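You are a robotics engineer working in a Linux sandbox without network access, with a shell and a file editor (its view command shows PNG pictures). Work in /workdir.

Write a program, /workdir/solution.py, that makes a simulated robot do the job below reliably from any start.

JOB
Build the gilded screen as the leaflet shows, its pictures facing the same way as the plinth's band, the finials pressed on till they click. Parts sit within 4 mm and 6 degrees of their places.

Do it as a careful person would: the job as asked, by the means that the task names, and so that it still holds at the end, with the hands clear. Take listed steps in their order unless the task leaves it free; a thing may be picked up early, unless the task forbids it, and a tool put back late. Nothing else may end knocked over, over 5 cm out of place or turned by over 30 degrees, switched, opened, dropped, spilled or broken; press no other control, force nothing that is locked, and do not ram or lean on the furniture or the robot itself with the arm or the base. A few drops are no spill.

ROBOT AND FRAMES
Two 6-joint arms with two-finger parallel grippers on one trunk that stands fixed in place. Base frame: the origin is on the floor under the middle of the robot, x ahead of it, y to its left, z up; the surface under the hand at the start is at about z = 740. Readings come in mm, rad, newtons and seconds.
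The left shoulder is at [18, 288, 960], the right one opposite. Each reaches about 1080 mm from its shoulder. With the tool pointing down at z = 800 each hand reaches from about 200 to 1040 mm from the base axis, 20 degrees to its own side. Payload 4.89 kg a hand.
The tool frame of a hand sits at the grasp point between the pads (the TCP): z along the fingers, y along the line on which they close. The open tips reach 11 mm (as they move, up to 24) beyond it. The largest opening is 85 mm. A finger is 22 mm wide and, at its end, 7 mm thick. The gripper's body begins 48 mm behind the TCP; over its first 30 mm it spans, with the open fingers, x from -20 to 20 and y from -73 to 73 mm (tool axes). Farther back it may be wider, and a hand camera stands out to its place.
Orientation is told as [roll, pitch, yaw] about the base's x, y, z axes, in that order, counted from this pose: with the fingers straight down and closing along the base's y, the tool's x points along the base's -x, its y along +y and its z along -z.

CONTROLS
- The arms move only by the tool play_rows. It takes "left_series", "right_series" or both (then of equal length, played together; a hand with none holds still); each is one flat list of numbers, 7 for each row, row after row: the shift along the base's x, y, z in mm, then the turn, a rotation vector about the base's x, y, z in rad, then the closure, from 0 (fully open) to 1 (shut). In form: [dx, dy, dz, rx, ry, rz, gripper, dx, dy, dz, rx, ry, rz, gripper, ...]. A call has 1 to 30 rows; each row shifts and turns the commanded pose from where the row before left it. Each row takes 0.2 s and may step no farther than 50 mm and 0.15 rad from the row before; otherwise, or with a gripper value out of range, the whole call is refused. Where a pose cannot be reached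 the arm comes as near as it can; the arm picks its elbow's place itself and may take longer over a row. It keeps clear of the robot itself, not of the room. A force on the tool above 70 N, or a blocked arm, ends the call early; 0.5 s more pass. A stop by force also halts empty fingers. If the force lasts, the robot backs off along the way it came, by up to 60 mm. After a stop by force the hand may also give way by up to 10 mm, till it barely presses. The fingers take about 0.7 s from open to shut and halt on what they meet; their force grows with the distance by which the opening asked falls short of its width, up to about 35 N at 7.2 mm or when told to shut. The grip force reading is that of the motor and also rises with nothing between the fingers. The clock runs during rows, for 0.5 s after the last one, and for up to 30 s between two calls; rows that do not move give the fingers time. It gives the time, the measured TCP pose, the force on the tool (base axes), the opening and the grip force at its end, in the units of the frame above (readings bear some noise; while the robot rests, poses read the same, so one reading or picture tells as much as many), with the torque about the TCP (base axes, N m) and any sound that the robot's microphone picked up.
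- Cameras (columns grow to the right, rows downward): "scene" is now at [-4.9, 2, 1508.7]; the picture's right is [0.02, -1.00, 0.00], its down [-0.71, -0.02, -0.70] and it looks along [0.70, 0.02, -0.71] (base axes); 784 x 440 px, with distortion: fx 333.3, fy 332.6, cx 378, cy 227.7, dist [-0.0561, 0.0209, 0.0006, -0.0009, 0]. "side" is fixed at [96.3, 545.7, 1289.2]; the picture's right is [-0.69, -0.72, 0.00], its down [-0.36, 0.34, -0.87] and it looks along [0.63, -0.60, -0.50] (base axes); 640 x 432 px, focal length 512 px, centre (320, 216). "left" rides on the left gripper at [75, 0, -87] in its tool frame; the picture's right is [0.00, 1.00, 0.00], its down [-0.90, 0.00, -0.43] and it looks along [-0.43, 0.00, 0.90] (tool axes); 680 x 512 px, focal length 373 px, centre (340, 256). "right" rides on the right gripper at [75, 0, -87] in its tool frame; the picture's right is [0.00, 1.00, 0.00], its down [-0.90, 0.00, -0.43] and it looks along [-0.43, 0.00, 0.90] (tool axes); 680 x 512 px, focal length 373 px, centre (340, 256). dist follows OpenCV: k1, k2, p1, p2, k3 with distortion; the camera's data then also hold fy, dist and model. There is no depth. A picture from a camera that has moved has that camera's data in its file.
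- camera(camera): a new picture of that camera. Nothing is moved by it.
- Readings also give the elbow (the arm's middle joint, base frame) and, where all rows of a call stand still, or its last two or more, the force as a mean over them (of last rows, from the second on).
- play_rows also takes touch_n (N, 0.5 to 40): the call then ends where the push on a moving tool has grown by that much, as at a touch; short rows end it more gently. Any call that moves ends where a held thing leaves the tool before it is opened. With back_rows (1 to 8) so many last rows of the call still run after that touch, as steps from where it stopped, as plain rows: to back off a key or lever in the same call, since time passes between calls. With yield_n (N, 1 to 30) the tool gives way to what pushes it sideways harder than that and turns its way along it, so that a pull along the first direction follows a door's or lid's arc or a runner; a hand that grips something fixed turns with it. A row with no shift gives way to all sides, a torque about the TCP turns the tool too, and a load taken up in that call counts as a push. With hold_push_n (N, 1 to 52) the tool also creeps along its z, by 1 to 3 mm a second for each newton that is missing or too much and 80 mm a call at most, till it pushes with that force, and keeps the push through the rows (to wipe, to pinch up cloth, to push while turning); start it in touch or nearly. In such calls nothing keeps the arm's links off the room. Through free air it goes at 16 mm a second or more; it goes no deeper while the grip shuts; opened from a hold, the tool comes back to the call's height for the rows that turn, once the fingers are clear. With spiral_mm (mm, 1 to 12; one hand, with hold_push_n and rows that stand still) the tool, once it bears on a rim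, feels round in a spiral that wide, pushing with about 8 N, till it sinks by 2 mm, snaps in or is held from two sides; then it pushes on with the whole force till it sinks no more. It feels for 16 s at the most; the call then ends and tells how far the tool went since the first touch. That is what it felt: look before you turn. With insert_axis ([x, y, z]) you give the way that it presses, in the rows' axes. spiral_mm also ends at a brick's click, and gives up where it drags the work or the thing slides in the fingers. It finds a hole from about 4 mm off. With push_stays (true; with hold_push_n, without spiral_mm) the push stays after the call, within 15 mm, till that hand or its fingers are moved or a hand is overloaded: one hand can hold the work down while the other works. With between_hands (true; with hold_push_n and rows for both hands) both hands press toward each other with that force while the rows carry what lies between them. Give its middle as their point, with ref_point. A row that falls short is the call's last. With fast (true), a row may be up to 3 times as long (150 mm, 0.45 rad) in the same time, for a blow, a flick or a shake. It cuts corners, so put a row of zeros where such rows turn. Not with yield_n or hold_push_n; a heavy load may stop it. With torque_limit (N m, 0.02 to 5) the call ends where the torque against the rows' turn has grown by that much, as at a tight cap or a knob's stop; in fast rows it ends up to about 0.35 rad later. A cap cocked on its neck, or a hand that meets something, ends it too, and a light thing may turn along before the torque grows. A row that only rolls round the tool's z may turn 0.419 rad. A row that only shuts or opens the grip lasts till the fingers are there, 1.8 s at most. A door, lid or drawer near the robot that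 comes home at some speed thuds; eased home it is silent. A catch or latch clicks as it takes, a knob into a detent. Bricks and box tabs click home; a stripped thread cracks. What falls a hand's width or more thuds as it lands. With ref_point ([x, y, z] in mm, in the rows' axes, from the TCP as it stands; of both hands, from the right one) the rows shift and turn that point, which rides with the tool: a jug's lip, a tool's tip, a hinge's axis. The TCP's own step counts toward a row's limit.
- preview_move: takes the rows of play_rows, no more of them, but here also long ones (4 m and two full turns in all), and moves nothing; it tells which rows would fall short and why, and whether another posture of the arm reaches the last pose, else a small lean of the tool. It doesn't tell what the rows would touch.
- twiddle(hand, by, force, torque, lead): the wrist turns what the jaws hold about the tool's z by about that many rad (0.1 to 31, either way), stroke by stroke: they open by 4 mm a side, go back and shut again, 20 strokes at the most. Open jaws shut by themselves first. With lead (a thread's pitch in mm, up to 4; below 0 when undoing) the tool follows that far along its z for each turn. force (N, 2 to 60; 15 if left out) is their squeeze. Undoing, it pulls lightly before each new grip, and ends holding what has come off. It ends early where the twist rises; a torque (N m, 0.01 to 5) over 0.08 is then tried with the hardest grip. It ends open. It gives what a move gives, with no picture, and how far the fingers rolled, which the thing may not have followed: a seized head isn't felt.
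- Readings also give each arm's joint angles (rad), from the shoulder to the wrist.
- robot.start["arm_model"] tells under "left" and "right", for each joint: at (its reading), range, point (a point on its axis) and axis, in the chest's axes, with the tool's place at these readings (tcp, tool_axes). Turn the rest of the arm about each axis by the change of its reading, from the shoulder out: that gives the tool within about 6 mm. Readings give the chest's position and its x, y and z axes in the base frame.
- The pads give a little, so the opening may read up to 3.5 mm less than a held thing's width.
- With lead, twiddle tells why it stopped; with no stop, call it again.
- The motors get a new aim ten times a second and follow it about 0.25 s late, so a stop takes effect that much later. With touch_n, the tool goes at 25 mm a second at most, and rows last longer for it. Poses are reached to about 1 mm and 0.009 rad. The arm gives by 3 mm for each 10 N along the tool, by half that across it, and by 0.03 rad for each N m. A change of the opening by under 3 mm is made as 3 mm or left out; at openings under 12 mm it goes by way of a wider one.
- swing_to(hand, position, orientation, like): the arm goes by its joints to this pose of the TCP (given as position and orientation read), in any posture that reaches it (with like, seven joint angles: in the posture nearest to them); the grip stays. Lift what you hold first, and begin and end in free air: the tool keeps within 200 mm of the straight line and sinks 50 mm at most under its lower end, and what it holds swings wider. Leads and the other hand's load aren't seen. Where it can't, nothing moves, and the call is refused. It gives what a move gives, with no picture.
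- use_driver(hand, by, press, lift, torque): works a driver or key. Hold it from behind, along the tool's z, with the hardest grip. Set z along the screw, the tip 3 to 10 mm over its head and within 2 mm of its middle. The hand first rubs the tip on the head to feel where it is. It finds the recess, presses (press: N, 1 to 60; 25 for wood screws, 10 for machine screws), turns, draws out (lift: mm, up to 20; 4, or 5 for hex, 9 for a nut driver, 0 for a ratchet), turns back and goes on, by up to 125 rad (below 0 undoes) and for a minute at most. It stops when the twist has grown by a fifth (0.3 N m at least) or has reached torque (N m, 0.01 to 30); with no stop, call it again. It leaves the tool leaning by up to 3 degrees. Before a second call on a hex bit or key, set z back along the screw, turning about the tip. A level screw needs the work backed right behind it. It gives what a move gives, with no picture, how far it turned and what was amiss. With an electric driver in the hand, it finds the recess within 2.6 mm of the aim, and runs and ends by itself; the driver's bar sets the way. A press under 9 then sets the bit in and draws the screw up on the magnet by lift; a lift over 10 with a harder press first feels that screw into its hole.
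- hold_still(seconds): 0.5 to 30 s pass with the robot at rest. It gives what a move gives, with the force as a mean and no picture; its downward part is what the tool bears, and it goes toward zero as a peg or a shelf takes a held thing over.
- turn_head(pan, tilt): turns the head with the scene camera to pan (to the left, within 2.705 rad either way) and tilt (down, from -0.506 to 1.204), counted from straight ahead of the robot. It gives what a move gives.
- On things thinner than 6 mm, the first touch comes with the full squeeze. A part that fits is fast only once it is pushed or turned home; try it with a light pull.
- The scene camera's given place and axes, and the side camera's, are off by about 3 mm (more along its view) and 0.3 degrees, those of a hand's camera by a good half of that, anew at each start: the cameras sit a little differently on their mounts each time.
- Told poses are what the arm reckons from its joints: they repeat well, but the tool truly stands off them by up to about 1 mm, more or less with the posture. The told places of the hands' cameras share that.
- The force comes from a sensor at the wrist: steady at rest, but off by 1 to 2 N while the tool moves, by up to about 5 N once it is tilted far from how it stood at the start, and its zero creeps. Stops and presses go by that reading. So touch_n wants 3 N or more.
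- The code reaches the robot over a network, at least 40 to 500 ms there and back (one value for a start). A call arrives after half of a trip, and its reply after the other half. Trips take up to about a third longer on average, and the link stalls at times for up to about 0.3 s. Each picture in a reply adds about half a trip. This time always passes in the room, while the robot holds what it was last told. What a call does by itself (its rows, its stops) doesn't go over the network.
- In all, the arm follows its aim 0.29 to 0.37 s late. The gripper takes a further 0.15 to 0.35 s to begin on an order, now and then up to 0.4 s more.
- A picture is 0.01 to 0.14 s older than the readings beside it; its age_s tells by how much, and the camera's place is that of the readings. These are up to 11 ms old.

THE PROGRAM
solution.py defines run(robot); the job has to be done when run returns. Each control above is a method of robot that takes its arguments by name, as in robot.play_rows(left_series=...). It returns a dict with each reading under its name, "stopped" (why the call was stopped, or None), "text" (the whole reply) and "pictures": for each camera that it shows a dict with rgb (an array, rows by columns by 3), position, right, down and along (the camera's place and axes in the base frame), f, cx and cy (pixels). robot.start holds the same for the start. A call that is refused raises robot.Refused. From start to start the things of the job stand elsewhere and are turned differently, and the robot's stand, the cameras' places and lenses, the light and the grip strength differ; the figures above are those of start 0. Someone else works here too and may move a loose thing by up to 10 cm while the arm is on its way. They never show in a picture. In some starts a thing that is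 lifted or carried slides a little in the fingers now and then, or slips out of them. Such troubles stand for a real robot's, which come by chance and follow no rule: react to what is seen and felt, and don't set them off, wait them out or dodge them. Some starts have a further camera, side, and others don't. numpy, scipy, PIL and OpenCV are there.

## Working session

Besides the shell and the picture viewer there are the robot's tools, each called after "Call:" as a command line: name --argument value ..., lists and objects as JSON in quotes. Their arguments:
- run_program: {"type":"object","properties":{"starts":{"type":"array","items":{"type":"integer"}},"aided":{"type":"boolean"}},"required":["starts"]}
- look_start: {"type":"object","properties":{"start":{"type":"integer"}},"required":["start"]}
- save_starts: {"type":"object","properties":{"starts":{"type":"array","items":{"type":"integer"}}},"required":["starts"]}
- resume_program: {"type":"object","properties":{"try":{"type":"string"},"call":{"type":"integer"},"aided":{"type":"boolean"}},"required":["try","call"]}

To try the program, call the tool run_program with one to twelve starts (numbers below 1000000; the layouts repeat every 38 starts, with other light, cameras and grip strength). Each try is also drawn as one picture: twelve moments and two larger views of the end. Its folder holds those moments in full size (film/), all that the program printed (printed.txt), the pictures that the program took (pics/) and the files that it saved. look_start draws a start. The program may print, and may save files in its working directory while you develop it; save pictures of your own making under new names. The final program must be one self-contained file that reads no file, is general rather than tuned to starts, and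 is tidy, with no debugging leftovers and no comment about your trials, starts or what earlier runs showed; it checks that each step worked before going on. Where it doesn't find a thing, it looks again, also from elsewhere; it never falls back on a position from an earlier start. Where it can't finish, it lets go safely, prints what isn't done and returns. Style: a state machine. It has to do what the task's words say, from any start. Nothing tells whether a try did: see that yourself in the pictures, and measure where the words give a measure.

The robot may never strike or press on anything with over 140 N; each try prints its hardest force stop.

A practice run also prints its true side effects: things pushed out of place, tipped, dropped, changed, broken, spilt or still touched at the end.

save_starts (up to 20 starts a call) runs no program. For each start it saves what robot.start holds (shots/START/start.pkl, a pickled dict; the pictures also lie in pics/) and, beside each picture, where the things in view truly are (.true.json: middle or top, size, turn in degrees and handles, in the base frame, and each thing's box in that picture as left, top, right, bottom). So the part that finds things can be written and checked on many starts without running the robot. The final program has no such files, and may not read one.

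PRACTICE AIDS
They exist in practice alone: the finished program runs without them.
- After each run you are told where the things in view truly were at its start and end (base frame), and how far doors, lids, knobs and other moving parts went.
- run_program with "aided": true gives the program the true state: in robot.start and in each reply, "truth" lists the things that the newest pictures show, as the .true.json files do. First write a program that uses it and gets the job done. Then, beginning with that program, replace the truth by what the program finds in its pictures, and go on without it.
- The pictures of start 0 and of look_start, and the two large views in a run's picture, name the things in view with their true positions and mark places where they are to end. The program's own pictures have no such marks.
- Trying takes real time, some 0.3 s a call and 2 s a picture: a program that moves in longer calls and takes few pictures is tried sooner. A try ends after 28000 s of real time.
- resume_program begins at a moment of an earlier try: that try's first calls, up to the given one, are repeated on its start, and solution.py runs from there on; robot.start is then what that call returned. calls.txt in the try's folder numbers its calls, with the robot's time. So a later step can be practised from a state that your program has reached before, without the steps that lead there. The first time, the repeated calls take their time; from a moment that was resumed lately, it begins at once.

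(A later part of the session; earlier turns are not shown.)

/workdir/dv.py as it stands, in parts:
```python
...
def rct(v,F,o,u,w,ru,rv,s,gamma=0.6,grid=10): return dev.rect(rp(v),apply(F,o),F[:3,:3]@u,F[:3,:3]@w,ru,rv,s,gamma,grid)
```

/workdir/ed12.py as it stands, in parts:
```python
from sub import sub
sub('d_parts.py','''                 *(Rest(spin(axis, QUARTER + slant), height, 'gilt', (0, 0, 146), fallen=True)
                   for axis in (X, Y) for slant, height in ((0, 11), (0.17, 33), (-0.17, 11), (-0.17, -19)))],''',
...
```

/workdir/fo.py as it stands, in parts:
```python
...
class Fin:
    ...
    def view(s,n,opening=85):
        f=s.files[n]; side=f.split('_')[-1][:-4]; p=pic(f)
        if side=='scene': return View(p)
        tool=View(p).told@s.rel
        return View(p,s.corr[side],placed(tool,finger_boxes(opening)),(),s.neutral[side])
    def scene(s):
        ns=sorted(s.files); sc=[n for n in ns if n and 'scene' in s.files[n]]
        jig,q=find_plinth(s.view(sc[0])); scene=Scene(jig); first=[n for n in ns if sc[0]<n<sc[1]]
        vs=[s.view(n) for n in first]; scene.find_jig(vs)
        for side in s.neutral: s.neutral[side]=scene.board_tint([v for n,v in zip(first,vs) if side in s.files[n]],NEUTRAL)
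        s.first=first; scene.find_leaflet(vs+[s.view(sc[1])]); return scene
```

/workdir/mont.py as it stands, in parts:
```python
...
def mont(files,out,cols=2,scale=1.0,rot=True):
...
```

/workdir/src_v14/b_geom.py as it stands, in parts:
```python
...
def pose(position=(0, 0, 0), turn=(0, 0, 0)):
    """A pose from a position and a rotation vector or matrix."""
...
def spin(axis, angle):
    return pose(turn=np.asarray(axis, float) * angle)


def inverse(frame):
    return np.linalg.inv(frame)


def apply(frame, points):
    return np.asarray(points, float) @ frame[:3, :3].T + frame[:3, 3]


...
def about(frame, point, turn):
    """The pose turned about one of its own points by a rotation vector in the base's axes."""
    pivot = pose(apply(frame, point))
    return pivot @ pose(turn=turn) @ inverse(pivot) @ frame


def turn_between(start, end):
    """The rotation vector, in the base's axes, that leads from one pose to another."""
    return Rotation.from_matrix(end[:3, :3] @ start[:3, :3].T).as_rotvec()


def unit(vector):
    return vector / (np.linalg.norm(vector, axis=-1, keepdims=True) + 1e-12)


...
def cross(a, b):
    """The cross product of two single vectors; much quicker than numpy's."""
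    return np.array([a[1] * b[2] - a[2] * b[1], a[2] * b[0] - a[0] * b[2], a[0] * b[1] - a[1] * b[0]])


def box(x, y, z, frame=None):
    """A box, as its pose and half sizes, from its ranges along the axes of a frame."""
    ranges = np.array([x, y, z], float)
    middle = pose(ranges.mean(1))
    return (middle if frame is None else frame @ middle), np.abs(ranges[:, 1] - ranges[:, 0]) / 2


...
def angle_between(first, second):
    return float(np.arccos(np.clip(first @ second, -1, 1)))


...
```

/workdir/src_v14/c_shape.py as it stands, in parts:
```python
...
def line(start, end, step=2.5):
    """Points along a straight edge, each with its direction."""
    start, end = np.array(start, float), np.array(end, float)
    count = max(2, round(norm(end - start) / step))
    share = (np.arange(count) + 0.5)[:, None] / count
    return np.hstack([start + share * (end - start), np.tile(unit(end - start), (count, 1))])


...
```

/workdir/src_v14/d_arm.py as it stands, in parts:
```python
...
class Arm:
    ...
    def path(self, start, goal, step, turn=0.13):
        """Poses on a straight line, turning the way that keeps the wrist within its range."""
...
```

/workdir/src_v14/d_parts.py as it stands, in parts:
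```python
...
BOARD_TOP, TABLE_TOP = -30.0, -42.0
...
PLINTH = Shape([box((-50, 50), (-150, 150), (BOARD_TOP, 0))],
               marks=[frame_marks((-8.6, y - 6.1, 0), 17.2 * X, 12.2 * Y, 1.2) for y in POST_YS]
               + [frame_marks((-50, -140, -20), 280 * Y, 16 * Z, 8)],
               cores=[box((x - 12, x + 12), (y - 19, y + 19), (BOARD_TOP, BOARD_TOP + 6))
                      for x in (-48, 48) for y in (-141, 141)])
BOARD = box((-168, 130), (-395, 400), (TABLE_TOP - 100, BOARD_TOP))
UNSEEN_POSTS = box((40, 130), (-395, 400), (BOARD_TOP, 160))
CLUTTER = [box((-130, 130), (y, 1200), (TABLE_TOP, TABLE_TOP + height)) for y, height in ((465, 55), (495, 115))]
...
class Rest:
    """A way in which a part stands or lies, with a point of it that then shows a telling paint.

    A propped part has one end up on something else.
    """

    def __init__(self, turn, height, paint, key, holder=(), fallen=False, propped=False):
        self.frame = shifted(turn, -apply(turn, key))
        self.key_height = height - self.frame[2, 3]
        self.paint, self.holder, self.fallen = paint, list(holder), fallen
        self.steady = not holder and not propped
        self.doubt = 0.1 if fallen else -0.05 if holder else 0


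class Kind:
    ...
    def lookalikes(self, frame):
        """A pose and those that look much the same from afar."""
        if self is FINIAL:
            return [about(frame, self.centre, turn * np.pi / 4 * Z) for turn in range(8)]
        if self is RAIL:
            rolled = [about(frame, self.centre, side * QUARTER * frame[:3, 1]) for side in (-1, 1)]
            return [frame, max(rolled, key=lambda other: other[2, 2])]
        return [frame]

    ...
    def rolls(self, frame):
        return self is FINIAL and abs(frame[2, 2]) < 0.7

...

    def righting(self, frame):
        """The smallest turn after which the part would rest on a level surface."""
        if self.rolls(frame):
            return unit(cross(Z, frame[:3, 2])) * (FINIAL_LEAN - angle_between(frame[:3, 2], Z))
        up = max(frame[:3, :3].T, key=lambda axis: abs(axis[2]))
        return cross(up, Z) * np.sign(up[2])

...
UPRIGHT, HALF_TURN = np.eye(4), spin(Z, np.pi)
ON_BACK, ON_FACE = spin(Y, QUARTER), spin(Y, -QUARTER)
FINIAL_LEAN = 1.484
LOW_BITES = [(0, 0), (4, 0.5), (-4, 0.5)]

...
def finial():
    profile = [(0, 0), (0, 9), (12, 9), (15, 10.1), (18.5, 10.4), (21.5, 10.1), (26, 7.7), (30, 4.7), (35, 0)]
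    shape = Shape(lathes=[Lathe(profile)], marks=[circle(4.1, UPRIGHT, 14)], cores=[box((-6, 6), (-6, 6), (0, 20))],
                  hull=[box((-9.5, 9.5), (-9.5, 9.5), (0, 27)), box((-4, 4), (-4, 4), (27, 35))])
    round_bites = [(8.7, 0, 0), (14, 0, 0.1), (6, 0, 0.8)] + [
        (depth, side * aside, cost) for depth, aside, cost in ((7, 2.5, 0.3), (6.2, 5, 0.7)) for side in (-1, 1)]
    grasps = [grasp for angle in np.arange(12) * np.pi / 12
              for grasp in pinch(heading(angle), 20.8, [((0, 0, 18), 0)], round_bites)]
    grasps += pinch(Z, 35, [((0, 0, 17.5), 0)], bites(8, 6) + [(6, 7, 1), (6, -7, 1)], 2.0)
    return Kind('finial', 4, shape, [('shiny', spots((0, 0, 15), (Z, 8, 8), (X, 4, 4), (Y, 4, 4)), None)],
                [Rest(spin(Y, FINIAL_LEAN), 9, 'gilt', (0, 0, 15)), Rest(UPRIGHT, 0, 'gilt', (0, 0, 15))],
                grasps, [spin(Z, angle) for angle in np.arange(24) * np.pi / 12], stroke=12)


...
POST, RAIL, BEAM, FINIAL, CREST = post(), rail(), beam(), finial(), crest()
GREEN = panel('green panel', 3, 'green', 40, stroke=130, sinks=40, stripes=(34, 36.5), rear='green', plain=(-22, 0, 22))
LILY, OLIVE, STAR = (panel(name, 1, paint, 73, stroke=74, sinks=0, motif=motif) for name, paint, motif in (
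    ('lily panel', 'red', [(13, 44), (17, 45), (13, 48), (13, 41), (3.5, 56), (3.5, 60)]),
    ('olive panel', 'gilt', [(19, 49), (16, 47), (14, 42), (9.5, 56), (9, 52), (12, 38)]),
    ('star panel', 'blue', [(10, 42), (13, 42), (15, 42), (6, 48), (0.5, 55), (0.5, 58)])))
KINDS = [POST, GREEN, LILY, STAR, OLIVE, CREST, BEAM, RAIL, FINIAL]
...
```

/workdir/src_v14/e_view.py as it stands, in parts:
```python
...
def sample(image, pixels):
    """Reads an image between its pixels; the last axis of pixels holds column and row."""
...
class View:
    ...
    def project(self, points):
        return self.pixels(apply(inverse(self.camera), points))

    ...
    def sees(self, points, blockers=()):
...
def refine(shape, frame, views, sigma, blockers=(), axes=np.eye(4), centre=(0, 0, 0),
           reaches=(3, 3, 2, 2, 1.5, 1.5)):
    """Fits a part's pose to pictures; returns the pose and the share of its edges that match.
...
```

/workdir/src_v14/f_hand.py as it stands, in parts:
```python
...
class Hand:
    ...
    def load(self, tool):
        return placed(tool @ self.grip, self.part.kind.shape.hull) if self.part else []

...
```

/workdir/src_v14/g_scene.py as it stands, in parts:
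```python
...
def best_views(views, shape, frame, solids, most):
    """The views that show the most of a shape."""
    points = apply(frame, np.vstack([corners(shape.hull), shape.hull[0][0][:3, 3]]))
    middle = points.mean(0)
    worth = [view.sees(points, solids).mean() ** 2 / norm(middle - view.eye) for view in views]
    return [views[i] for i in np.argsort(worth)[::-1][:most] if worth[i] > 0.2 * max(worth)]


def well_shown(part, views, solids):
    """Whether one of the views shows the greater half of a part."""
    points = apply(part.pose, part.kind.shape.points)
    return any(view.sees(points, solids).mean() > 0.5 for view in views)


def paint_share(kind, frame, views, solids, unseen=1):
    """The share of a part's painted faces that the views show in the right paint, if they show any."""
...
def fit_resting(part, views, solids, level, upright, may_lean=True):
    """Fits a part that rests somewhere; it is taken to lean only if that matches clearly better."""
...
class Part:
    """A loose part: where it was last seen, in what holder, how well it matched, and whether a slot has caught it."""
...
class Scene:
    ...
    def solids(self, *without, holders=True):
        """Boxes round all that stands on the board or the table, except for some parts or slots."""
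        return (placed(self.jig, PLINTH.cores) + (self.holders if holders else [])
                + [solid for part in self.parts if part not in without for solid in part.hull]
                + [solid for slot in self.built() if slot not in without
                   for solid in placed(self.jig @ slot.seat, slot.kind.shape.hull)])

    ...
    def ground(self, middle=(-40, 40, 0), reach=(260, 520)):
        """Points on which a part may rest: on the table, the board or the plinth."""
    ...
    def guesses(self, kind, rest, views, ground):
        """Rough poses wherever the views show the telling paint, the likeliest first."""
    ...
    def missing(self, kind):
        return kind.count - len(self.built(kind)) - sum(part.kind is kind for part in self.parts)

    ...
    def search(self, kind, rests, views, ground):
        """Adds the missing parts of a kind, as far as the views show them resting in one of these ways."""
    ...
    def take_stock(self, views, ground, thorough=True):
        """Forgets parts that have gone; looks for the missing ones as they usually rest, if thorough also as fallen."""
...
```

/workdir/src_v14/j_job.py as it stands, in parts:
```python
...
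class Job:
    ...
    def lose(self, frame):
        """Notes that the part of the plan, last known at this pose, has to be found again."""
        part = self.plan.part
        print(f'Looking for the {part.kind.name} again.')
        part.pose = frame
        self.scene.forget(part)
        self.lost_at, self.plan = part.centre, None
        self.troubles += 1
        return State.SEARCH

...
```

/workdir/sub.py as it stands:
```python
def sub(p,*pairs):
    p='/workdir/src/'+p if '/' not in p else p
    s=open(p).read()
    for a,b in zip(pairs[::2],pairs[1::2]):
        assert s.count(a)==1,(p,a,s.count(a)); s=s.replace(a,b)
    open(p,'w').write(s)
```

```bash
cd /workdir && cat > t.py <<'E'
import pickle,numpy as np,glob,os,re,collections
T=collections.defaultdict(list)
for d in sorted(glob.glob('runs/*')):
    if not os.path.exists(d+'/rec.pkl') or int(d[5:8])<19: continue
    R=pickle.load(open(d+'/rec.pkl','rb')); s=int(d.split('start')[1])
    t={round(float(np.arccos(np.clip(p[1][2,2],-1,1))),2) for sn in R['snaps'].values() for p in sn['parts'] if p[0]=='finial'}
    t=sorted(x for x in t if x>1.6 or 0.2<x<1.35)
    if t: print(d,s%38,t)
for d in sorted(glob.glob('runs/*')):
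    if int(d[5:8])<24 or 30<=int(d[5:8])<=36: continue
    s=int(d.split('start')[1])
    f=d+'/log.txt' if os.path.exists(d+'/log.txt') else d+'/printed.txt'
    for l in open(f):
        if 'While trying' in l or 'Not done' in l or 'does not sit' in l: T[s%38].append((d[5:8],s,l.split(':',1)[-1].strip()[:60]))
for k in sorted(T):
    print(k,dict(collections.Counter(T[k])))
E
python t.py
```

```text
runs/019_start105 29 [1.28]
runs/019_start109 33 [1.33]
runs/020_start121 7 [1.7, 1.74, 1.89]
runs/022_start138 24 [1.67, 2.18]
runs/022_start147 33 [1.61, 2.18]
runs/022_start149 35 [1.29]
runs/023_start164 12 [1.25]
runs/027_start172 20 [1.93, 1.96, 2.18]
runs/027_start181 29 [1.34]
runs/028_start185 33 [2.12]
runs/029_start121 7 [2.18, 2.19]
runs/029_start197 7 [1.96, 2.18]
runs/033_start189 37 [1.27]
runs/033_start196 6 [1.96, 2.17]
1 {('028', 191, 'the post is not to be seen in the fingers.'): 3, ('028', 191, 'the post slipped out of the left hand.'): 1, ('028', 191, 'the green panel slipped out of the right hand.'): 1, ('028', 191, 'the beam slipped out of the left hand.'): 1, ('028', 191, 'the fingers met something beside the finial.'): 1, ('039', 229, 'the fingers met something beside the finial.'): 2}
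5 {('029', 195, 'the post slipped out of the left hand.'): 1}
7 {('029', 197, 'the fingers met something beside the finial.'): 4, ('029', 197, 'the finial did not go in.'): 1, ('039', 235, 'finial, crest.'): 1}
9 {('029', 199, 'the green panel slipped out of the left hand.'): 1, ('029', 199, 'the fingers met something beside the rail.'): 1, ('029', 199, 'the finial slipped out of the left hand.'): 1, ('029', 199, 'green panel, finial, crest.'): 1}
16 {('024', 168, 'the beam did not go in.'): 3}
18 {('027', 170, 'the rail slipped out of the left hand.'): 1, ('027', 170, 'the lily panel slipped out of the right hand.'): 1}
19 {('027', 171, 'the post slipped out of the left hand.'): 2, ('027', 171, 'the beam slipped out of the left hand.'): 1, ('027', 171, 'the crest slipped out of the right hand.'): 1, ('027', 171, 'the crest did not go in.'): 1, ('027', 171, 'crest.'): 1}
20 {('027', 172, 'the rail slipped out of the left hand.'): 1, ('027', 172, 'the finial slipped out of the left hand.'): 1}
21 {('027', 173, 'the finial slipped out of the left hand.'): 1, ('027', 173, 'the crest slipped out of the right hand.'): 1, ('027', 173, 'crest.'): 1, ('037', 211, 'the fingers met something beside the finial.'): 2}
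22 {('027', 174, 'the post slipped out of the left hand.'): 1, ('027', 174, 'the rail slipped out of the left hand.'): 1, ('027', 174, 'the finial slipped out of the left hand.'): 1}
23 {('027', 175, 'the post did not go in.'): 1, ('027', 175, 'the green panel slipped out of the right hand.'): 1, ('027', 175, 'green panel, rail, rail, rail, star panel, olive panel, lily'): 1}
25 {('027', 177, 'the post slipped out of the left hand.'): 2, ('027', 177, 'the rail slipped out of the right hand.'): 1}
26 {('027', 178, 'the olive panel stuck on its way down.'): 1, ('027', 178, 'the star panel slipped out of the right hand.'): 1}
27 {('027', 179, 'the star panel slipped out of the right hand.'): 1, ('027', 179, 'the star panel stuck on its way down.'): 2, ('027', 179, 'the star panel did not go in.'): 2, ('027', 179, 'the star panel is not to be seen in the fingers.'): 1, ('027', 179, 'the beam slipped out of the left hand.'): 1, ('027', 179, 'the beam stuck on its way down.'): 1, ('027', 179, 'beam, finial, finial, finial, finial, crest.'): 1}
28 {('027', 180, 'the fingers met something beside the rail.'): 1, ('027', 180, 'the beam slipped out of the left hand.'): 1, ('027', 180, 'the finial slipped out of the left hand.'): 1, ('038', 218, 'the fingers met something beside the rail.'): 1}
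29 {('027', 181, 'the post did not go in.'): 1, ('027', 181, 'the rail slipped out of the right hand.'): 1, ('027', 181, 'the olive panel slipped out of the right hand.'): 1}
30 {('027', 182, 'the post did not go in.'): 1, ('027', 182, 'the post slipped out of the left hand.'): 1, ('027', 182, 'post, green panel, green panel, green panel, rail, rail, rai'): 1}
31 {('028', 183, 'the post stuck on its way down.'): 1}
```

```bash
cd /workdir && grep -n "plan finial 123" runs/029_start197/log.txt | head -3; awk '/plan finial 123.0 cost 5.22/{p=1} p{print; n++} n>62{exit}' runs/029_start197/log.txt | cut -c1-220; cat src/d_arm.py | sed -n 1,60p; cat src/c_shape.py | sed -n 1,5p
```

```text
1119:  plan finial 123.0 cost 5.22 sink 0 from [-192.8 134.1 -30.2] [('left', 20.8, 29.8, [-17.0, 0.0, 15.5], [1.0, -0.0, 0.0])]
1154:  plan finial 123.0 cost 5.71 sink 0 from [-191.7 133.1 -29.6] [('right', 20.8, 29.8, [-17.0, 0.0, 15.5], [1.0, -0.0, 0.0])]
1191:  plan finial 123.0 cost 10.39 sink 0 from [-194.7 133.1 -30.2] [('left', 20.8, 25.8, [-17.8, 0.0, 13.0], [1.0, -0.0, 0.0])]
  plan finial 123.0 cost 5.22 sink 0 from [-192.8 134.1 -30.2] [('left', 20.8, 29.8, [-17.0, 0.0, 15.5], [1.0, -0.0, 0.0])]
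APPROACH call 632 t 1670.1 real 3098
   #633 r 19 rows [-188.0 -586.0 139.0]  -> [440.2 -590.0 1099.5] F [-0.6 0.1 1.6] w 30.4  
   #634 l 14 rows [-251.0 95.0 -242.0]  -> [475.3 91.0 816.4] F [1.0 0.3 -1.0] w 85.2  
   #635 camera {'camera': 'left'}
  paint 0.78
  paint 0.89
  paint 0.85
  paint 0.41
  paint 0.37
  paint 0.85
  paint 0.85
  paint 0.78
  follow finial True q 0.76 [-0.1 0.9 -2.0 -0.7 0.6 -0.5]
   #636 l 2 rows [0.0 0.0 0.0]  -> [475.4 90.9 816.5] F [0.8 0.5 -0.6] w 30.0  
   #637 l 13 rows [35.0 25.0 -21.0]  -> [510.4 116.0 795.3] F [-0.9 -1.1 0.4] w 30.0  
   #638 camera {'camera': 'left'}
  paint 0.91
  paint 0.89
  paint 0.81
  paint 0.67
  paint 0.69
  paint 0.8
  paint 0.63
  paint 0.81
  follow finial True q 0.67 [0.5 -1.3 0.6 1.1 -1.0 0.8]
GRASP call 638 t 1694.5 real 3124
   #639 l 2 rows [3.0 1.0 0.0]  -> [512.9 117.2 795.1] F [-1.2 -1.1 0.0] w 30.0  
   #640 l 13 rows [9.0 -18.0 -29.0] {'touch_n': 5} -> [520.8 103.5 773.7] F [-1.2 -1.1 0.0] w 30.0 stopped in row 11 (left hand): touch 
  TROUBLE the fingers met something beside the finial
  PRINT While trying to take the part and lift it: the fingers met something beside the finial.
RECOVER call 640 t 1700.1 real 3130
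   #641 l 2 rows [0.0 0.0 0.0]  -> [520.8 103.6 773.8] F [-1.2 -1.0 0.2] w 30.0  
   #642 l 17 rows [-17.3 36.0 59.5] {'touch_n': 8} -> [504.2 139.6 832.9] F [-0.6 -1.1 0.7] w 30.0  
CHOOSE call 642 t 1705.8 real 3141
  plan finial 123.0 cost 5.71 sink 0 from [-191.7 133.1 -29.6] [('right', 20.8, 29.8, [-17.0, 0.0, 15.5], [1.0, -0.0, 0.0])]
APPROACH call 642 t 1705.8 real 3154
   #643 l 20 rows [-64.0 450.0 267.0]  -> [439.2 590.2 1100.7] F [0.5 -0.3 -0.9] w 30.0  
   #644 r 2 rows [0.0 0.0 0.0]  -> [440.5 -590.1 1099.4] F [-0.6 -0.4 1.4] w 85.2  
   #645 r 11 rows [40.0 365.0 -99.0]  -> [480.2 -225.2 999.9] F [-1.6 0.3 1.3] w 85.2  
   #646 r 11 rows [-1.0 328.0 -183.0]  -> [478.6 103.2 817.3] F [-0.9 0.5 2.5] w 85.2  
   #647 camera {'camera': 'right'}
  paint 0.89
  paint 0.89
  paint 0.74
  paint 0.37
  paint 0.41
  paint 0.48
  paint 0.93
  paint 0.89
  follow finial True q 0.76 [-0.9 4.0 1.1 -0.6 0.6 -0.4]
   #648 r 2 rows [0.0 0.0 0.0]  -> [478.7 103.0 817.4] F [-0.9 0.5 2.5] w 42.8  
   #649 r 13 rows [29.0 13.0 -23.0]  -> [508.2 115.8 794.6] F [-1.6 -1.4 1.6] w 42.8  
   #650 camera {'camera': 'right'}
  paint 0.94
  paint 0.93
  paint 0.81
  paint 0.74
  paint 0.72
  paint 0.83
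  paint 0.83
  paint 0.93
  follow finial True q 0.7 [0.7 -1.3 0.3 0.6 -0.6 0.4]


# ------------------------------------------------------------------ the robot's build

WIDEST = 85.0
CAMERA = np.array([75.0, 0.0, -87.0])


def finger_tip(opening):
    """How far the finger tips reach beyond the TCP."""
    return np.sqrt(57.15 ** 2 - (opening / 2 - 6) ** 2) - 33


def finger_boxes(opening):
    """The fingers and their linkage, in the tool's frame."""
    pad, tip, outer = opening / 2, finger_tip(opening), 63 + opening / 8
    boxes = [box((-20, 20), (-outer, outer), (-90, -48))]
    for side in (-1, 1):
        boxes += [box((-11, 11), side * np.array([pad, pad + 7.5]), (tip - 38, tip)),
                  box((-8, 8), side * np.array([pad + 7, pad + 14]), (tip - 38, tip - 6)),
                  box((-17, 17), side * np.array([pad, pad + 32]), (tip - 55, tip - 36)),
                  box((-20, 20), side * np.array([pad, (pad + 36 + outer) / 2]), (-60, tip - 54))]
    return boxes


HAND_BOXES = [box((-38, 38), (-38, 38), (-200, -97)), box((-56, 30), (-17, 17), (-128, -84)),
              box((30, 104), (-19, 19), (-135, -81))]


def gripper_boxes(tool, opening):
    return placed(tool, finger_boxes(opening) + HAND_BOXES)


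def pad_marks(opening):
    """The lines on the finger pads by which a hand's camera is calibrated."""
    pad, tip = opening / 2 + 0.4, finger_tip(opening)
    marks = []
    for side in (-1, 1):
        marks += [line((x, side * (pad + y), tip - 35.5), (x, side * (pad + y), tip - 5), 1.5)
                  for x, y in ((-10.9, 0), (11, 1.3), (11, 6.6))]
        marks += [line((-6, side * pad, tip), (6, side * pad, tip), 1.5),
                  line((-9, side * pad, tip - 37.5), (9, side * pad, tip - 37.5), 2),
                  line((11, side * (pad + 1.8), tip - 37.5), (11, side * (pad + 6.1), tip - 37.5), 0.7)]
    return Shape(marks=marks)


def link(start, end, across, radius):
    """A box round one link of an arm."""
    frame = facing((start + end) / 2, unit(end - start), across)
    return frame, np.array([radius, radius, norm(end - start) / 2 + radius])


class Arm:
    """Where the links of one arm stand for a pose of its tool, with the elbow up."""

    UPPER, FORE, WRIST, HAND, OFFSET = 425.0, 392.0, 100.0, 242.0, 134.0
    BEND = 4.74

    def __init__(self, base):
        self.base = base

# ------------------------------------------------------------------ shapes

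def line(start, end, step=2.5):
    """Points along a straight edge, each with its direction."""
```

```bash
cd /workdir && ls runs/039_start229/pics | grep png | tr '\n' ' ' | tail -c 900; echo; ls runs/037_start211/pics | grep png | tr '\n' ' ' | tail -c 900
```

```text
99_left.png 504_right.png 505_left.png 512_right.png 513_left.png 518_right.png 522_right.png 531_right.png 532_left.png 536_right.png 537_left.png 545_right.png 546_left.png 549_left.png 552_left.png 560_left.png 561_right.png 564_left.png 565_right.png 572_left.png 573_right.png 578_left.png 581_left.png 591_left.png 592_right.png 596_left.png 597_right.png 604_left.png 605_right.png 609_left.png 612_left.png 622_left.png 623_right.png 626_left.png 627_right.png 633_left.png 634_right.png 638_left.png 641_left.png 651_left.png 652_right.png 655_left.png 656_right.png 662_left.png 663_right.png 668_left.png 671_left.png 679_right.png 682_right.png 692_left.png 695_left.png 704_left.png 705_right.png 709_left.png 710_right.png 717_left.png 718_right.png 723_right.png 726_right.png 736_right.png 737_left.png 740_right.png 741_left.png 750_right.png 751_left.png 756_left.png 760_right.png 
496_left.png 499_right.png 500_left.png 503_right.png 504_left.png 514_right.png 515_left.png 518_left.png 521_left.png 525_left.png 527_left.png 529_left.png 532_left.png 538_right.png 541_right.png 548_right.png 549_left.png 553_right.png 554_left.png 562_right.png 563_left.png 566_left.png 569_left.png 578_left.png 579_right.png 583_left.png 584_right.png 590_left.png 591_right.png 595_left.png 598_left.png 608_left.png 609_right.png 612_left.png 613_right.png 620_left.png 621_right.png 627_left.png 631_left.png 639_left.png 640_right.png 643_left.png 644_right.png 654_left.png 655_right.png 659_left.png 663_left.png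 670_right.png 673_right.png 683_right.png 686_right.png 698_right.png 699_left.png 702_right.png 703_left.png 719_right.png 720_left.png 724_right.png 729_right.png 737_right.png 738_left.png 741_right.png 742_left.png 748_right.png 749_left.png 754_left.png 756_left.png 
```

```bash
cd /workdir && cat > t.py <<'E'
from fo import *
F=Fin('039_start235'); sc=F.scene()
ims=[]
for n in (984,676,678,657,21,23):
    v=F.view(n)
    # fit the jig in this very view
    f,q=refine(PLINTH,sc.jig,[v],[3,3,3,1e-3,1e-3,0.01]); print(n,q,(f-sc.jig)[:3,3].round(1))
    ims.append(rct(v,f,(-168,130,BOARD_TOP),X,Y,(-45,25),(-40,40),6))
mont(ims,'v/a.png',3,1,0)
E
grep -n "def rect" -A14 dev.py; OMP_NUM_THREADS=1 python t.py
```

```text
7:def rect(p,o,u,v,ru,rv,s,gamma=0.6,grid=10):
8-    """orthographic view of the plane through o spanned by u (right) and v (up)"""
9-    a=np.arange(ru[0],ru[1],1/s); b=np.arange(rv[1],rv[0],-1/s)
10-    X=np.array(o,float)+a[None,:,None]*np.array(u,float)+b[:,None,None]*np.array(v,float)
11-    uv=proj(p,X).astype(np.float32)-0.5
12-    im=cv2.remap(p['rgb'][:,:,::-1].copy(),uv[...,0],uv[...,1],cv2.INTER_CUBIC)
13-    im=(np.power(im/255.,gamma)*255).astype(np.uint8); ov=im.copy()
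14-    for k in range(int(np.ceil(ru[0]/grid))*grid,int(ru[1]),grid):
15-        x=int(round((k-ru[0])*s)); cv2.line(ov,(x,0),(x,im.shape[0]),(0,255,0),1); cv2.putText(im,str(k),(x+1,12),0,0.35,(0,255,255),1); cv2.putText(ov,str(k),(x+1,12),0,0.35,(0,255,255),1)
16-    for k in range(int(np.ceil(rv[0]/grid))*grid,int(rv[1]),grid):
17-        y=int(round((rv[1]-k)*s)); cv2.line(ov,(0,y),(im.shape[1],y),(0,255,0),1); cv2.putText(im,str(k),(1,y-1),0,0.35,(0,255,255),1); cv2.putText(ov,str(k),(1,y-1),0,0.35,(0,255,255),1)
18-    return cv2.addWeighted(im,0.75,ov,0.25,0)
984 0.391703881569742 [-3.7  0.1  1.6]
676 0.5773444598428535 [ 1.3 -2.2 -3.4]
678 0.484794187500239 [ 0.8 -2.2 -0.9]
657 0.47242052992652606 [-1.1 -0.6  0.1]
21 0.7566468943450652 [-1.8 -2.2 -0.1]
23 0.7673456723461047 [-1.4 -2.6 -0.6]
```

View /workdir/v/a.png

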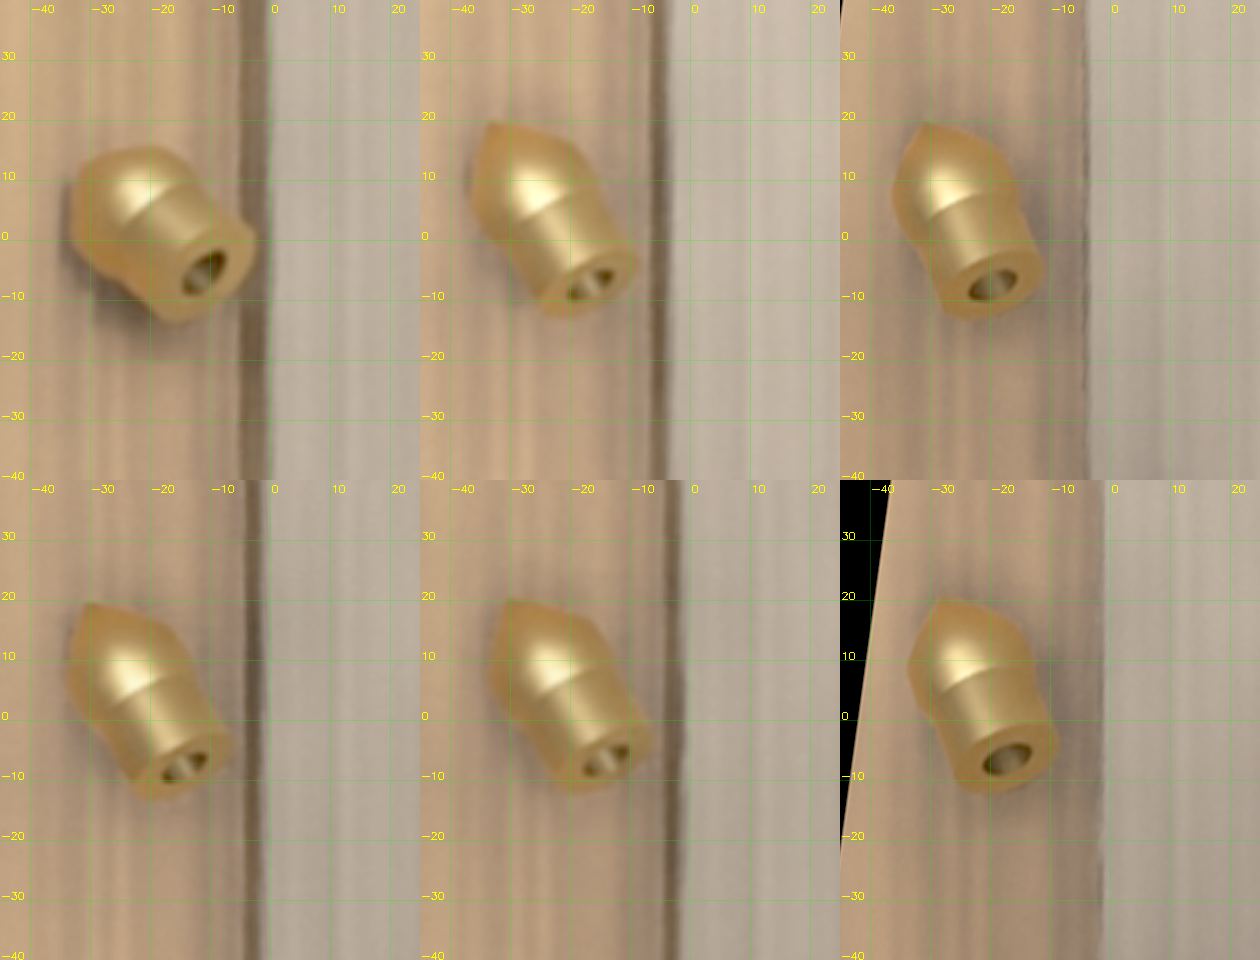

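```bash
cd /workdir && cat > t.py <<'E'
from fo import *
E={'front':[line((-168,y,-30),(-168,y+40,-30),2) for y in range(-380,380,40)],
   'back':[line((130,y,-30),(130,y+40,-30),2) for y in range(-380,380,40)],
   'left':[line((x,400,-30),(x+40,400,-30),2) for x in range(-160,120,40)],
   'right':[line((x,-395,-30),(x+40,-395,-30),2) for x in range(-160,120,40)]}
N={'front':-X,'back':X,'left':Y,'right':-Y}
for run in ('039_start235','039_start229','039_start226','039_start230','037_start211'):
    F=Fin(run); sc=F.scene(); out={k:[] for k in E}
    for n in F.first:
        v=F.view(n)
        for k in E:
            for seg in E[k]:
                p=apply(sc.jig,seg[:,:3])
                if not v.sees(p).all(): continue
                ts=np.arange(-8,8.1,.25)
                prof=np.array([sample(v.tint,v.project(p+t*N[k]))[:,1].mean() for t in ts])  # redness: wood vs board
                if prof[-1]-prof[0]<0.08: continue
                h=prof[:6].mean()+0.35*(prof[-6:].mean()-prof[:6].mean()); out[k].append(ts[np.argmax(prof>h)])
    print(run,sc.jig[:3,3].round(1),{k:(len(o),np.percentile(o,[25,50,75]).tolist()) for k,o in out.items() if o})
E
OMP_NUM_THREADS=1 python t.py
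```

```text
039_start235 [714.3 -43.9 782.3] {'front': (52, [2.0, 2.25, 2.5625]), 'back': (114, [-1.0, -0.75, -0.5]), 'left': (32, [-2.25, -1.75, -1.5]), 'right': (22, [4.75, 5.0, 5.0])}
039_start229 [714.2 -44.  783. ] {'front': (56, [1.5, 2.0, 2.75]), 'back': (111, [-2.375, -0.75, 0.0]), 'left': (28, [-1.3125, -1.0, -0.5]), 'right': (22, [3.0, 3.5, 3.9375])}
039_start226 [564.8 -94.8 781.7] {'front': (58, [1.75, 2.25, 2.25]), 'back': (110, [-1.0, -0.5, 0.0]), 'left': (31, [0.25, 0.5, 1.0]), 'right': (21, [4.75, 5.25, 5.75])}
039_start230 [763.2  52.9 782.2] {'front': (34, [1.0625, 2.0, 2.25]), 'back': (110, [-1.5, -1.0, -0.5625]), 'left': (34, [-0.5, -0.25, 0.25]), 'right': (19, [2.0, 2.0, 2.75])}
037_start211 [664.8  54.7 782.3] {'front': (58, [1.75, 2.25, 2.75]), 'back': (120, [-1.25, -0.75, -0.25]), 'left': (31, [-1.5, -1.0, -0.25]), 'right': (19, [4.25, 4.5, 4.5])}
```

```bash
cd /workdir && cat > e.py <<'E'
from sub import sub
sub('d_parts.py', 'BOARD = box((-168, 130), (-395, 400),', 'BOARD = box((-170, 130), (-400, 400),',
'UNSEEN_POSTS = box((40, 130), (-395, 400),', 'UNSEEN_POSTS = box((40, 130), (-400, 400),',
'''        if self is FINIAL:
            return [about(frame, self.centre, turn * np.pi / 4 * Z) for turn in range(8)]
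''', '''        if self is FINIAL:
            frames = [frame]
            if self.rolls(frame):
                frames.append(about(frame, self.centre, self.leanings(frame)[1]))
            return [about(other, self.centre, turn * np.pi / 4 * Z) for other in frames for turn in range(8)]
''', '''    def righting(self, frame):
        """The smallest turn after which the part would rest on a level surface."""
        if self.rolls(frame):
            return unit(cross(Z, frame[:3, 2])) * (FINIAL_LEAN - angle_between(frame[:3, 2], Z))
''', '''    def leanings(self, frame):
        """The turns that bring a lying finial onto its side and onto its nose, the smaller first."""
        axis, lean = unit(cross(Z, frame[:3, 2])), angle_between(frame[:3, 2], Z)
        return sorted((axis * (rest - lean) for rest in (SIDE_LEAN, NOSE_LEAN)), key=norm)

    def righting(self, frame):
        """The smallest turn after which the part would rest on a level surface."""
        if self.rolls(frame):
            return self.leanings(frame)[0]
''', '''FINIAL_LEAN = 1.484
''', '''# How far a finial leans where it lies on its side, and where it has tipped onto its nose.
SIDE_LEAN, NOSE_LEAN = 1.484, 2.18
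''', '''                [Rest(spin(Y, FINIAL_LEAN), 9, 'gilt', (0, 0, 15)), Rest(UPRIGHT, 0, 'gilt', (0, 0, 15))],
''', '''                [Rest(spin(Y, SIDE_LEAN), 9, 'gilt', (0, 0, 15)), Rest(UPRIGHT, 0, 'gilt', (0, 0, 15)),
                 Rest(spin(Y, NOSE_LEAN), 21.2, 'gilt', (0, 0, 15), propped=True)],
''', '''    A propped part has one end up on something else.
''', '''    A propped part has one end up in the air or on something else.
''')
E
PYTHONPATH=. python e.py; cat > sv.py <<'E'
"""sv.py TAG runs...: take stock on the first survey of final-build runs"""
from fo import *
out={}
for run in sys.argv[2:]:
    F=Fin(run); sc=F.scene(); t=time.time()
    sc.take_stock([F.view(n) for n in F.first],sc.ground(),thorough=False)
    out[run]=[(p.kind.name,p.pose,p.quality) for p in sc.parts]
    print(run,'missing',{k.name:sc.missing(k) for k in KINDS if sc.missing(k)},[(apply(inverse(sc.jig),p.centre).round().astype(int).tolist(),round(float(angle_between(p.pose[:3,2],Z)),2),round(float(p.quality),2)) for p in sc.parts if p.kind is FINIAL],round(time.time()-t),flush=True)
pickle.dump(out,open(f'/tmp/sv_{sys.argv[1]}.pkl','wb'))
E
export OMP_NUM_THREADS=1; (python sv.py a $(ls runs | grep -E "^039|^037_start20[1-6]") > /tmp/sva.txt 2>&1 &) ; timeout 570 python sv.py b $(ls runs | grep -E "^038|^037_start(20[7-9]|21)") > /tmp/svb.txt 2>&1; cat /tmp/sva.txt /tmp/svb.txt
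```

```text
037_start201 missing {} [([-131, 426, -33], 1.48, 0.81), ([-119, 335, -20], 1.48, 0.79), ([-200, 262, -31], 1.48, 0.79), ([-191, 167, -33], 1.48, 0.65)] 40
037_start202 missing {} [([-120, 203, -21], 1.48, 0.79), ([-147, 399, -22], 1.3, 0.79), ([-167, 223, -21], 1.48, 0.74), ([-206, -111, -33], 1.48, 0.58)] 40
037_start203 missing {} [([-159, 370, -23], 1.38, 0.78), ([-154, 94, -21], 1.48, 0.53), ([-115, 93, -19], 1.48, 0.52), ([-209, 193, -32], 1.48, 0.55)] 34
037_start204 missing {} [([-187, 367, -32], 1.48, 0.8), ([-152, 213, -20], 1.48, 0.76), ([-156, 273, -19], 1.48, 0.75), ([-181, 442, -32], 1.48, 0.74)] 37
037_start205 missing {} [([-158, 321, -21], 1.44, 0.78), ([-151, 370, -20], 1.48, 0.75), ([-77, -83, -20], 1.48, 0.62), ([-84, 29, -22], 1.48, 0.57)] 46
037_start206 missing {} [([-130, 317, -20], 1.48, 0.67), ([-201, 224, -31], 1.48, 0.64), ([-214, 352, -32], 1.48, 0.65), ([-80, 67, -21], 1.48, 0.58)] 39
039_start218 missing {} [([-138, 317, -19], 1.48, 0.64), ([-197, 317, -33], 1.48, 0.68), ([-203, 162, -30], 1.48, 0.6), ([109, 105, -21], 1.48, 0.55)] 37
039_start225 missing {} [([-165, 234, -20], 1.48, 0.69), ([-193, 5, -31], 1.49, 0.67), ([-210, 42, -31], 1.48, 0.66), ([-76, 72, -21], 1.48, 0.6)] 50
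039_start226 missing {} [([-201, 132, -31], 1.48, 0.7), ([-138, 389, -19], 1.48, 0.63), ([-209, 294, -32], 1.48, 0.62), ([90, 99, -21], 1.48, 0.57)] 37
039_start227 missing {} [([-150, 185, -21], 1.48, 0.67), ([-165, 243, -21], 1.48, 0.58), ([-193, 133, -33], 1.48, 0.6), ([81, 108, -20], 1.48, 0.59)] 37
039_start228 missing {} [([-125, 247, -21], 1.48, 0.7), ([-157, 377, -21], 1.48, 0.7), ([86, 134, -20], 1.48, 0.74), ([-195, 64, -31], 1.48, 0.65)] 38
039_start229 missing {} [([-155, 283, -21], 1.48, 0.73), ([-124, 376, -20], 1.48, 0.72), ([-194, 231, -33], 1.48, 0.71), ([-123, 203, -21], 1.48, 0.7)] 35
037_start207 missing {} [([-148, 268, -21], 1.48, 0.67), ([-182, 413, -33], 1.48, 0.7), ([-209, 201, -33], 1.48, 0.63), ([111, 103, -22], 1.48, 0.54)] 38
037_start208 missing {} [([-147, 352, -19], 1.48, 0.72), ([-200, 165, -34], 1.48, 0.59), ([83, 35, -19], 1.48, 0.55), ([103, 122, -20], 1.48, 0.5)] 40
037_start209 missing {} [([-151, 364, -20], 1.47, 0.81), ([-167, 225, -18], 1.48, 0.71), ([-201, -67, -31], 1.48, 0.63), ([-125, 310, -16], 0.0, 0.62)] 41
037_start210 missing {} [([-184, 378, -29], 2.18, 0.78), ([-210, 189, -32], 1.48, 0.68), ([-189, 324, -33], 1.48, 0.69), ([-166, 151, -19], 1.48, 0.6)] 37
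037_start211 missing {} [([-88, 94, -21], 1.48, 0.73), ([-134, 308, -21], 1.48, 0.71), ([-120, 388, -21], 1.48, 0.71), ([-199, 82, -32], 1.48, 0.71)] 40
037_start212 missing {} [([-125, 282, -19], 1.48, 0.75), ([-196, 28, -32], 1.48, 0.7), ([-203, 160, -33], 1.48, 0.61), ([-185, 179, -33], 1.48, 0.58)] 40
038_start213 missing {} [([-152, 382, -21], 1.48, 0.69), ([-185, 319, -33], 1.48, 0.68), ([78, 46, -19], 1.48, 0.65), ([-124, 309, -18], 0.0, 0.55)] 41
038_start214 missing {} [([-86, 66, -20], 1.48, 0.68), ([-154, 364, -21], 1.48, 0.65), ([107, 117, -22], 1.48, 0.58), ([-218, 197, -29], 2.18, 0.56)] 52
038_start215 missing {} [([-162, 358, -22], 1.48, 0.7), ([-126, 333, -21], 1.48, 0.66), ([-192, 308, -31], 0.09, 0.63), ([-87, 114, -20], 1.48, 0.52)] 38
038_start216 missing {} [([-161, 469, -32], 1.32, 0.78), ([-135, 198, -20], 1.48, 0.73), ([-136, 337, -20], 1.48, 0.72), ([-160, 259, -20], 1.48, 0.69)] 38
038_start217 missing {} [([-82, -31, -20], 1.48, 0.77), ([-157, 193, -19], 1.48, 0.73), ([-190, 285, -31], 1.48, 0.73), ([-186, -7, -30], 1.48, 0.72)] 40
038_start218 missing {} [([-138, 317, -19], 1.48, 0.63), ([-197, 317, -32], 1.48, 0.67), ([-203, 162, -30], 1.48, 0.61), ([109, 105, -20], 1.48, 0.54)] 32
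```

```bash
cd /workdir && export OMP_NUM_THREADS=1; timeout 500 python sv.py c $(ls runs | grep -E "^038_start2(19|2)") > /tmp/svc.txt 2>&1; tail -n +13 /tmp/sva.txt; cat /tmp/svc.txt
```

```text
039_start230 missing {} [([-128, 351, -20], 1.48, 0.75), ([-193, 245, -32], 1.48, 0.72), ([-126, 128, -20], 1.48, 0.72), ([-72, 107, -19], 1.48, 0.68)] 39
039_start231 missing {} [([-162, 309, -21], 1.47, 0.8), ([-135, 269, -20], 1.48, 0.76), ([-81, 47, -18], 1.48, 0.68), ([-187, 225, -34], 1.48, 0.68)] 39
039_start232 missing {'finial': 1} [([-114, -67, -21], 1.48, 0.55), ([-137, 173, -20], 1.48, 0.6), ([-124, 307, -17], 0.0, 0.49)] 42
039_start233 missing {'lily panel': 1} [([-135, 185, -21], 1.48, 0.68), ([-206, 389, -32], 1.48, 0.74), ([-130, 252, -23], 1.48, 0.6), ([-86, 113, -19], 1.48, 0.57)] 38
039_start234 missing {} [([-151, 305, -21], 1.48, 0.75), ([-162, -112, -20], 1.48, 0.72), ([-125, 229, -20], 1.48, 0.66), ([-132, 347, -20], 1.48, 0.68)] 36
039_start235 missing {} [([-132, 419, -32], 1.48, 0.74), ([-125, 253, -15], 0.0, 0.57), ([-191, 132, -29], 2.18, 0.56), ([78, 114, -18], 1.48, 0.55)] 36
038_start219 missing {} [([-167, 348, -20], 1.35, 0.78), ([-118, 291, -20], 1.48, 0.74), ([-124, 383, -20], 1.48, 0.76), ([-201, 271, -32], 1.48, 0.76)] 36
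038_start220 missing {'green panel': 1} [([-144, 299, -21], 1.48, 0.76), ([-103, 107, -21], 1.48, 0.68), ([-195, 374, -33], 1.48, 0.72), ([85, -25, -21], 1.44, 0.71)] 38
038_start221 missing {'lily panel': 1} [([-190, 183, -32], 1.48, 0.73), ([-129, 322, -20], 1.48, 0.71), ([-123, 393, -20], 1.48, 0.72), ([-190, 271, -31], 1.48, 0.7)] 41
038_start222 missing {} [([-164, 229, -20], 1.48, 0.7), ([-155, 384, -20], 1.48, 0.71), ([-83, 126, -18], 1.48, 0.68), ([89, 82, -20], 1.48, 0.57)] 40
038_start223 missing {'lily panel': 1} [([-160, 410, -30], 1.48, 0.74), ([-201, 280, -27], 2.18, 0.75), ([-201, 374, -31], 1.48, 0.68), ([-134, 210, -18], 1.48, 0.67)] 36
038_start224 missing {} [([-177, 413, -32], 1.48, 0.72), ([-114, 60, -17], 1.48, 0.59), ([-189, 187, -31], 1.48, 0.63), ([-127, 362, -20], 1.48, 0.59)] 34
```

```bash
cd /workdir && for r in 039_start232 039_start233 038_start220 038_start221 038_start223 039_start234; do echo $r $(ls runs/$r/pics | grep "scene.png" | tr '\n' ' '); done
cat > t.py <<'E'
from fo import *
for run,kind in (('039_start233',LILY),('038_start221',LILY),('038_start223',LILY),('038_start220',GREEN)):
    F=Fin(run); sc=F.scene(); views=[F.view(n) for n in F.first]; g=sc.ground()
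    for k in KINDS[:KINDS.index(kind)]: sc.search(k,[r for r in k.rests if not r.fallen],views,g)
    rest=kind.rests[0]; solids=sc.solids(holders=False)
    print(run,[(apply(inverse(sc.jig),p.centre).round().tolist()) for p in sc.parts if p.kind is GREEN])
    for frame in sc.guesses(kind,rest,views,g)[:6]:
        part,near=Part(kind,frame,rest.holder),best_views(views,kind.shape,frame,solids,4)
        c=apply(inverse(sc.jig),part.centre).round()
        part.pose,part.quality=fit_resting(part,near,solids,2.5,2,may_lean=False)
        print('  ',c,np.round(turn_between(sc.jig,frame)[2],2),'shown',well_shown(part,near,[]),'q',round(part.quality,2),'paint',round(paint_share(kind,part.pose,near,solids,unseen=False),2),apply(inverse(sc.jig),part.centre).round())
E
OMP_NUM_THREADS=1 python t.py
```

```text
039_start232 000_scene.png 007_scene.png 059_scene.png
039_start233 000_scene.png 007_scene.png 059_scene.png 109_scene.png
038_start220 000_scene.png 007_scene.png 057_scene.png
038_start221 000_scene.png 007_scene.png 058_scene.png
038_start223 000_scene.png 007_scene.png 057_scene.png 105_scene.png 682_scene.png 800_scene.png 860_scene.png 919_scene.png 967_scene.png
039_start234 000_scene.png 007_scene.png 058_scene.png
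039_start233 [[-14.0, -345.0, -7.0], [-15.0, -245.0, -6.0], [40.0, -345.0, -7.0]]
038_start221 [[41.0, -344.0, -7.0], [-15.0, -243.0, -6.0], [-14.0, -344.0, -7.0]]
038_start223 [[49.0, -345.0, -13.0], [41.0, -346.0, -5.0], [-15.0, -346.0, -5.0]]
038_start220 []
   [ -15. -344.   -6.] 0.0 shown True q 0.56 paint 0.64 [ -15. -345.   -7.]
   [ -15. -245.   -6.] 0.0 shown True q 0.55 paint 0.45 [ -15. -245.   -7.]
   [  39. -344.   -6.] 0.0 shown True q 0.59 paint 1.0 [  40. -344.   -7.]
   [ -15. -350.   -6.] 0.0 shown True q 0.56 paint 0.64 [ -15. -345.   -7.]
   [  39. -350.   -6.] 0.0 shown True q 0.59 paint 1.0 [  40. -344.   -7.]
```

```bash
cd /workdir && for d in runs/03[789]_*; do s=${d##*start}; echo "$(basename $d) L$((s%38)) calls $(wc -l < $d/calls.txt) surveys: $(ls $d/pics | grep 'scene.png' | sort -n | tail -n +4 | cut -d_ -f1 | tr '\n' ' ') | $(grep -v 'is built' $d/printed.txt | sed 's/Looking for the /L:/; s/ again.//; s/While trying to [^:]*: /T:/' | tr '\n' ' ' | cut -c1-150)"; done; for d in runs/02[89]_*; do s=${d##*start}; echo "$(basename $d) L$((s%38)) $(grep -c '^SURVEY' $d/log.txt) surveys $(grep -c '^SEARCH' $d/log.txt) searches $(grep -c '^SET_DOWN' $d/log.txt) setdowns $(grep -c '^INSPECT' $d/log.txt) inspects $(grep -c '^PRESS' $d/log.txt) press"; done
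```

```text
037_start201 L11 calls 669 surveys:  | L:rail 
037_start202 L12 calls 641 surveys:  | 
037_start203 L13 calls 683 surveys:  | L:rail 
037_start204 L14 calls 665 surveys:  | L:finial 
037_start205 L15 calls 650 surveys:  | L:finial 
037_start206 L16 calls 691 surveys:  | L:rail L:beam 
037_start207 L17 calls 663 surveys:  | 
037_start208 L18 calls 688 surveys:  | L:rail 
037_start209 L19 calls 698 surveys: 443  | L:rail 
037_start210 L20 calls 713 surveys:  | L:finial L:finial L:finial 
037_start211 L21 calls 698 surveys:  | L:beam T:the fingers met something beside the finial. T:the fingers met something beside the finial. 
037_start212 L22 calls 704 surveys:  | L:finial L:finial L:finial 
038_start213 L23 calls 846 surveys: 816  | L:rail L:rail L:rail L:rail L:finial L:finial 
038_start214 L24 calls 684 surveys:  | L:rail L:finial 
038_start215 L25 calls 686 surveys:  | L:rail 
038_start216 L26 calls 683 surveys:  | L:rail L:finial 
038_start217 L27 calls 712 surveys:  | L:finial L:finial L:finial 
038_start218 L28 calls 826 surveys: 287  | L:green panel L:green panel L:rail T:the fingers met something beside the rail. 
038_start219 L29 calls 713 surveys: 442  | L:rail 
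038_start220 L30 calls 663 surveys:  | L:finial 
038_start221 L31 calls 727 surveys:  | L:rail L:finial L:finial 
038_start222 L32 calls 648 surveys:  | 
038_start223 L33 calls 981 surveys: 105 682 800 860 919 967  | L:finial L:finial L:finial L:finial L:finial 
038_start224 L34 calls 696 surveys:  | L:rail L:rail L:finial 
039_start218 L28 calls 680 surveys:  | 
039_start225 L35 calls 673 surveys:  | L:rail 
039_start226 L36 calls 662 surveys:  | L:rail 
039_start227 L37 calls 670 surveys:  | L:finial 
039_start228 L0 calls 628 surveys:  | 
039_start229 L1 calls 697 surveys:  | L:rail T:the fingers met something beside the finial. T:the fingers met something beside the finial. 
039_start230 L2 calls 675 surveys:  | L:rail L:finial 
039_start231 L3 calls 649 surveys:  | L:finial 
039_start232 L4 calls 628 surveys:  | 
039_start233 L5 calls 725 surveys: 109  | L:beam 
039_start234 L6 calls 651 surveys:  | 
039_start235 L7 calls 924 surveys: 110 708 749 821 862 924 969  | L:finial L:finial L:finial Not done, or not seen in place: finial, crest. 
028_start183 L31 1 surveys 5 searches 2 setdowns 0 inspects 0 press
028_start184 L32 1 surveys 0 searches 0 setdowns 0 inspects 0 press
028_start185 L33 3 surveys 3 searches 1 setdowns 0 inspects 0 press
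028_start186 L34 1 surveys 5 searches 4 setdowns 0 inspects 0 press
028_start187 L35 1 surveys 1 searches 1 setdowns 0 inspects 0 press
028_start188 L36 1 surveys 0 searches 0 setdowns 0 inspects 0 press
028_start189 L37 2 surveys 1 searches 1 setdowns 0 inspects 0 press
028_start190 L0 1 surveys 0 searches 0 setdowns 0 inspects 0 press
028_start191 L1 1 surveys 2 searches 1 setdowns 1 inspects 0 press
028_start192 L2 1 surveys 2 searches 2 setdowns 0 inspects 0 press
028_start193 L3 1 surveys 1 searches 1 setdowns 0 inspects 0 press
028_start194 L4 1 surveys 0 searches 0 setdowns 0 inspects 0 press
029_start121 L7 4 surveys 1 searches 1 setdowns 0 inspects 0 press
029_start124 L10 1 surveys 2 searches 2 setdowns 0 inspects 0 press
029_start148 L34 1 surveys 3 searches 3 setdowns 0 inspects 0 press
029_start163 L11 1 surveys 1 searches 1 setdowns 0 inspects 0 press
029_start191 L1 1 surveys 0 searches 0 setdowns 0 inspects 0 press
029_start195 L5 2 surveys 2 searches 0 setdowns 0 inspects 0 press
029_start196 L6 1 surveys 1 searches 0 setdowns 0 inspects 0 press
029_start197 L7 2 surveys 2 searches 2 setdowns 0 inspects 0 press
029_start198 L8 1 surveys 0 searches 0 setdowns 0 inspects 0 press
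029_start199 L9 9 surveys 4 searches 3 setdowns 1 inspects 0 press
029_start200 L10 1 surveys 1 searches 1 setdowns 0 inspects 0 press
029_start21 L21 2 surveys 1 searches 1 setdowns 0 inspects 0 press
```

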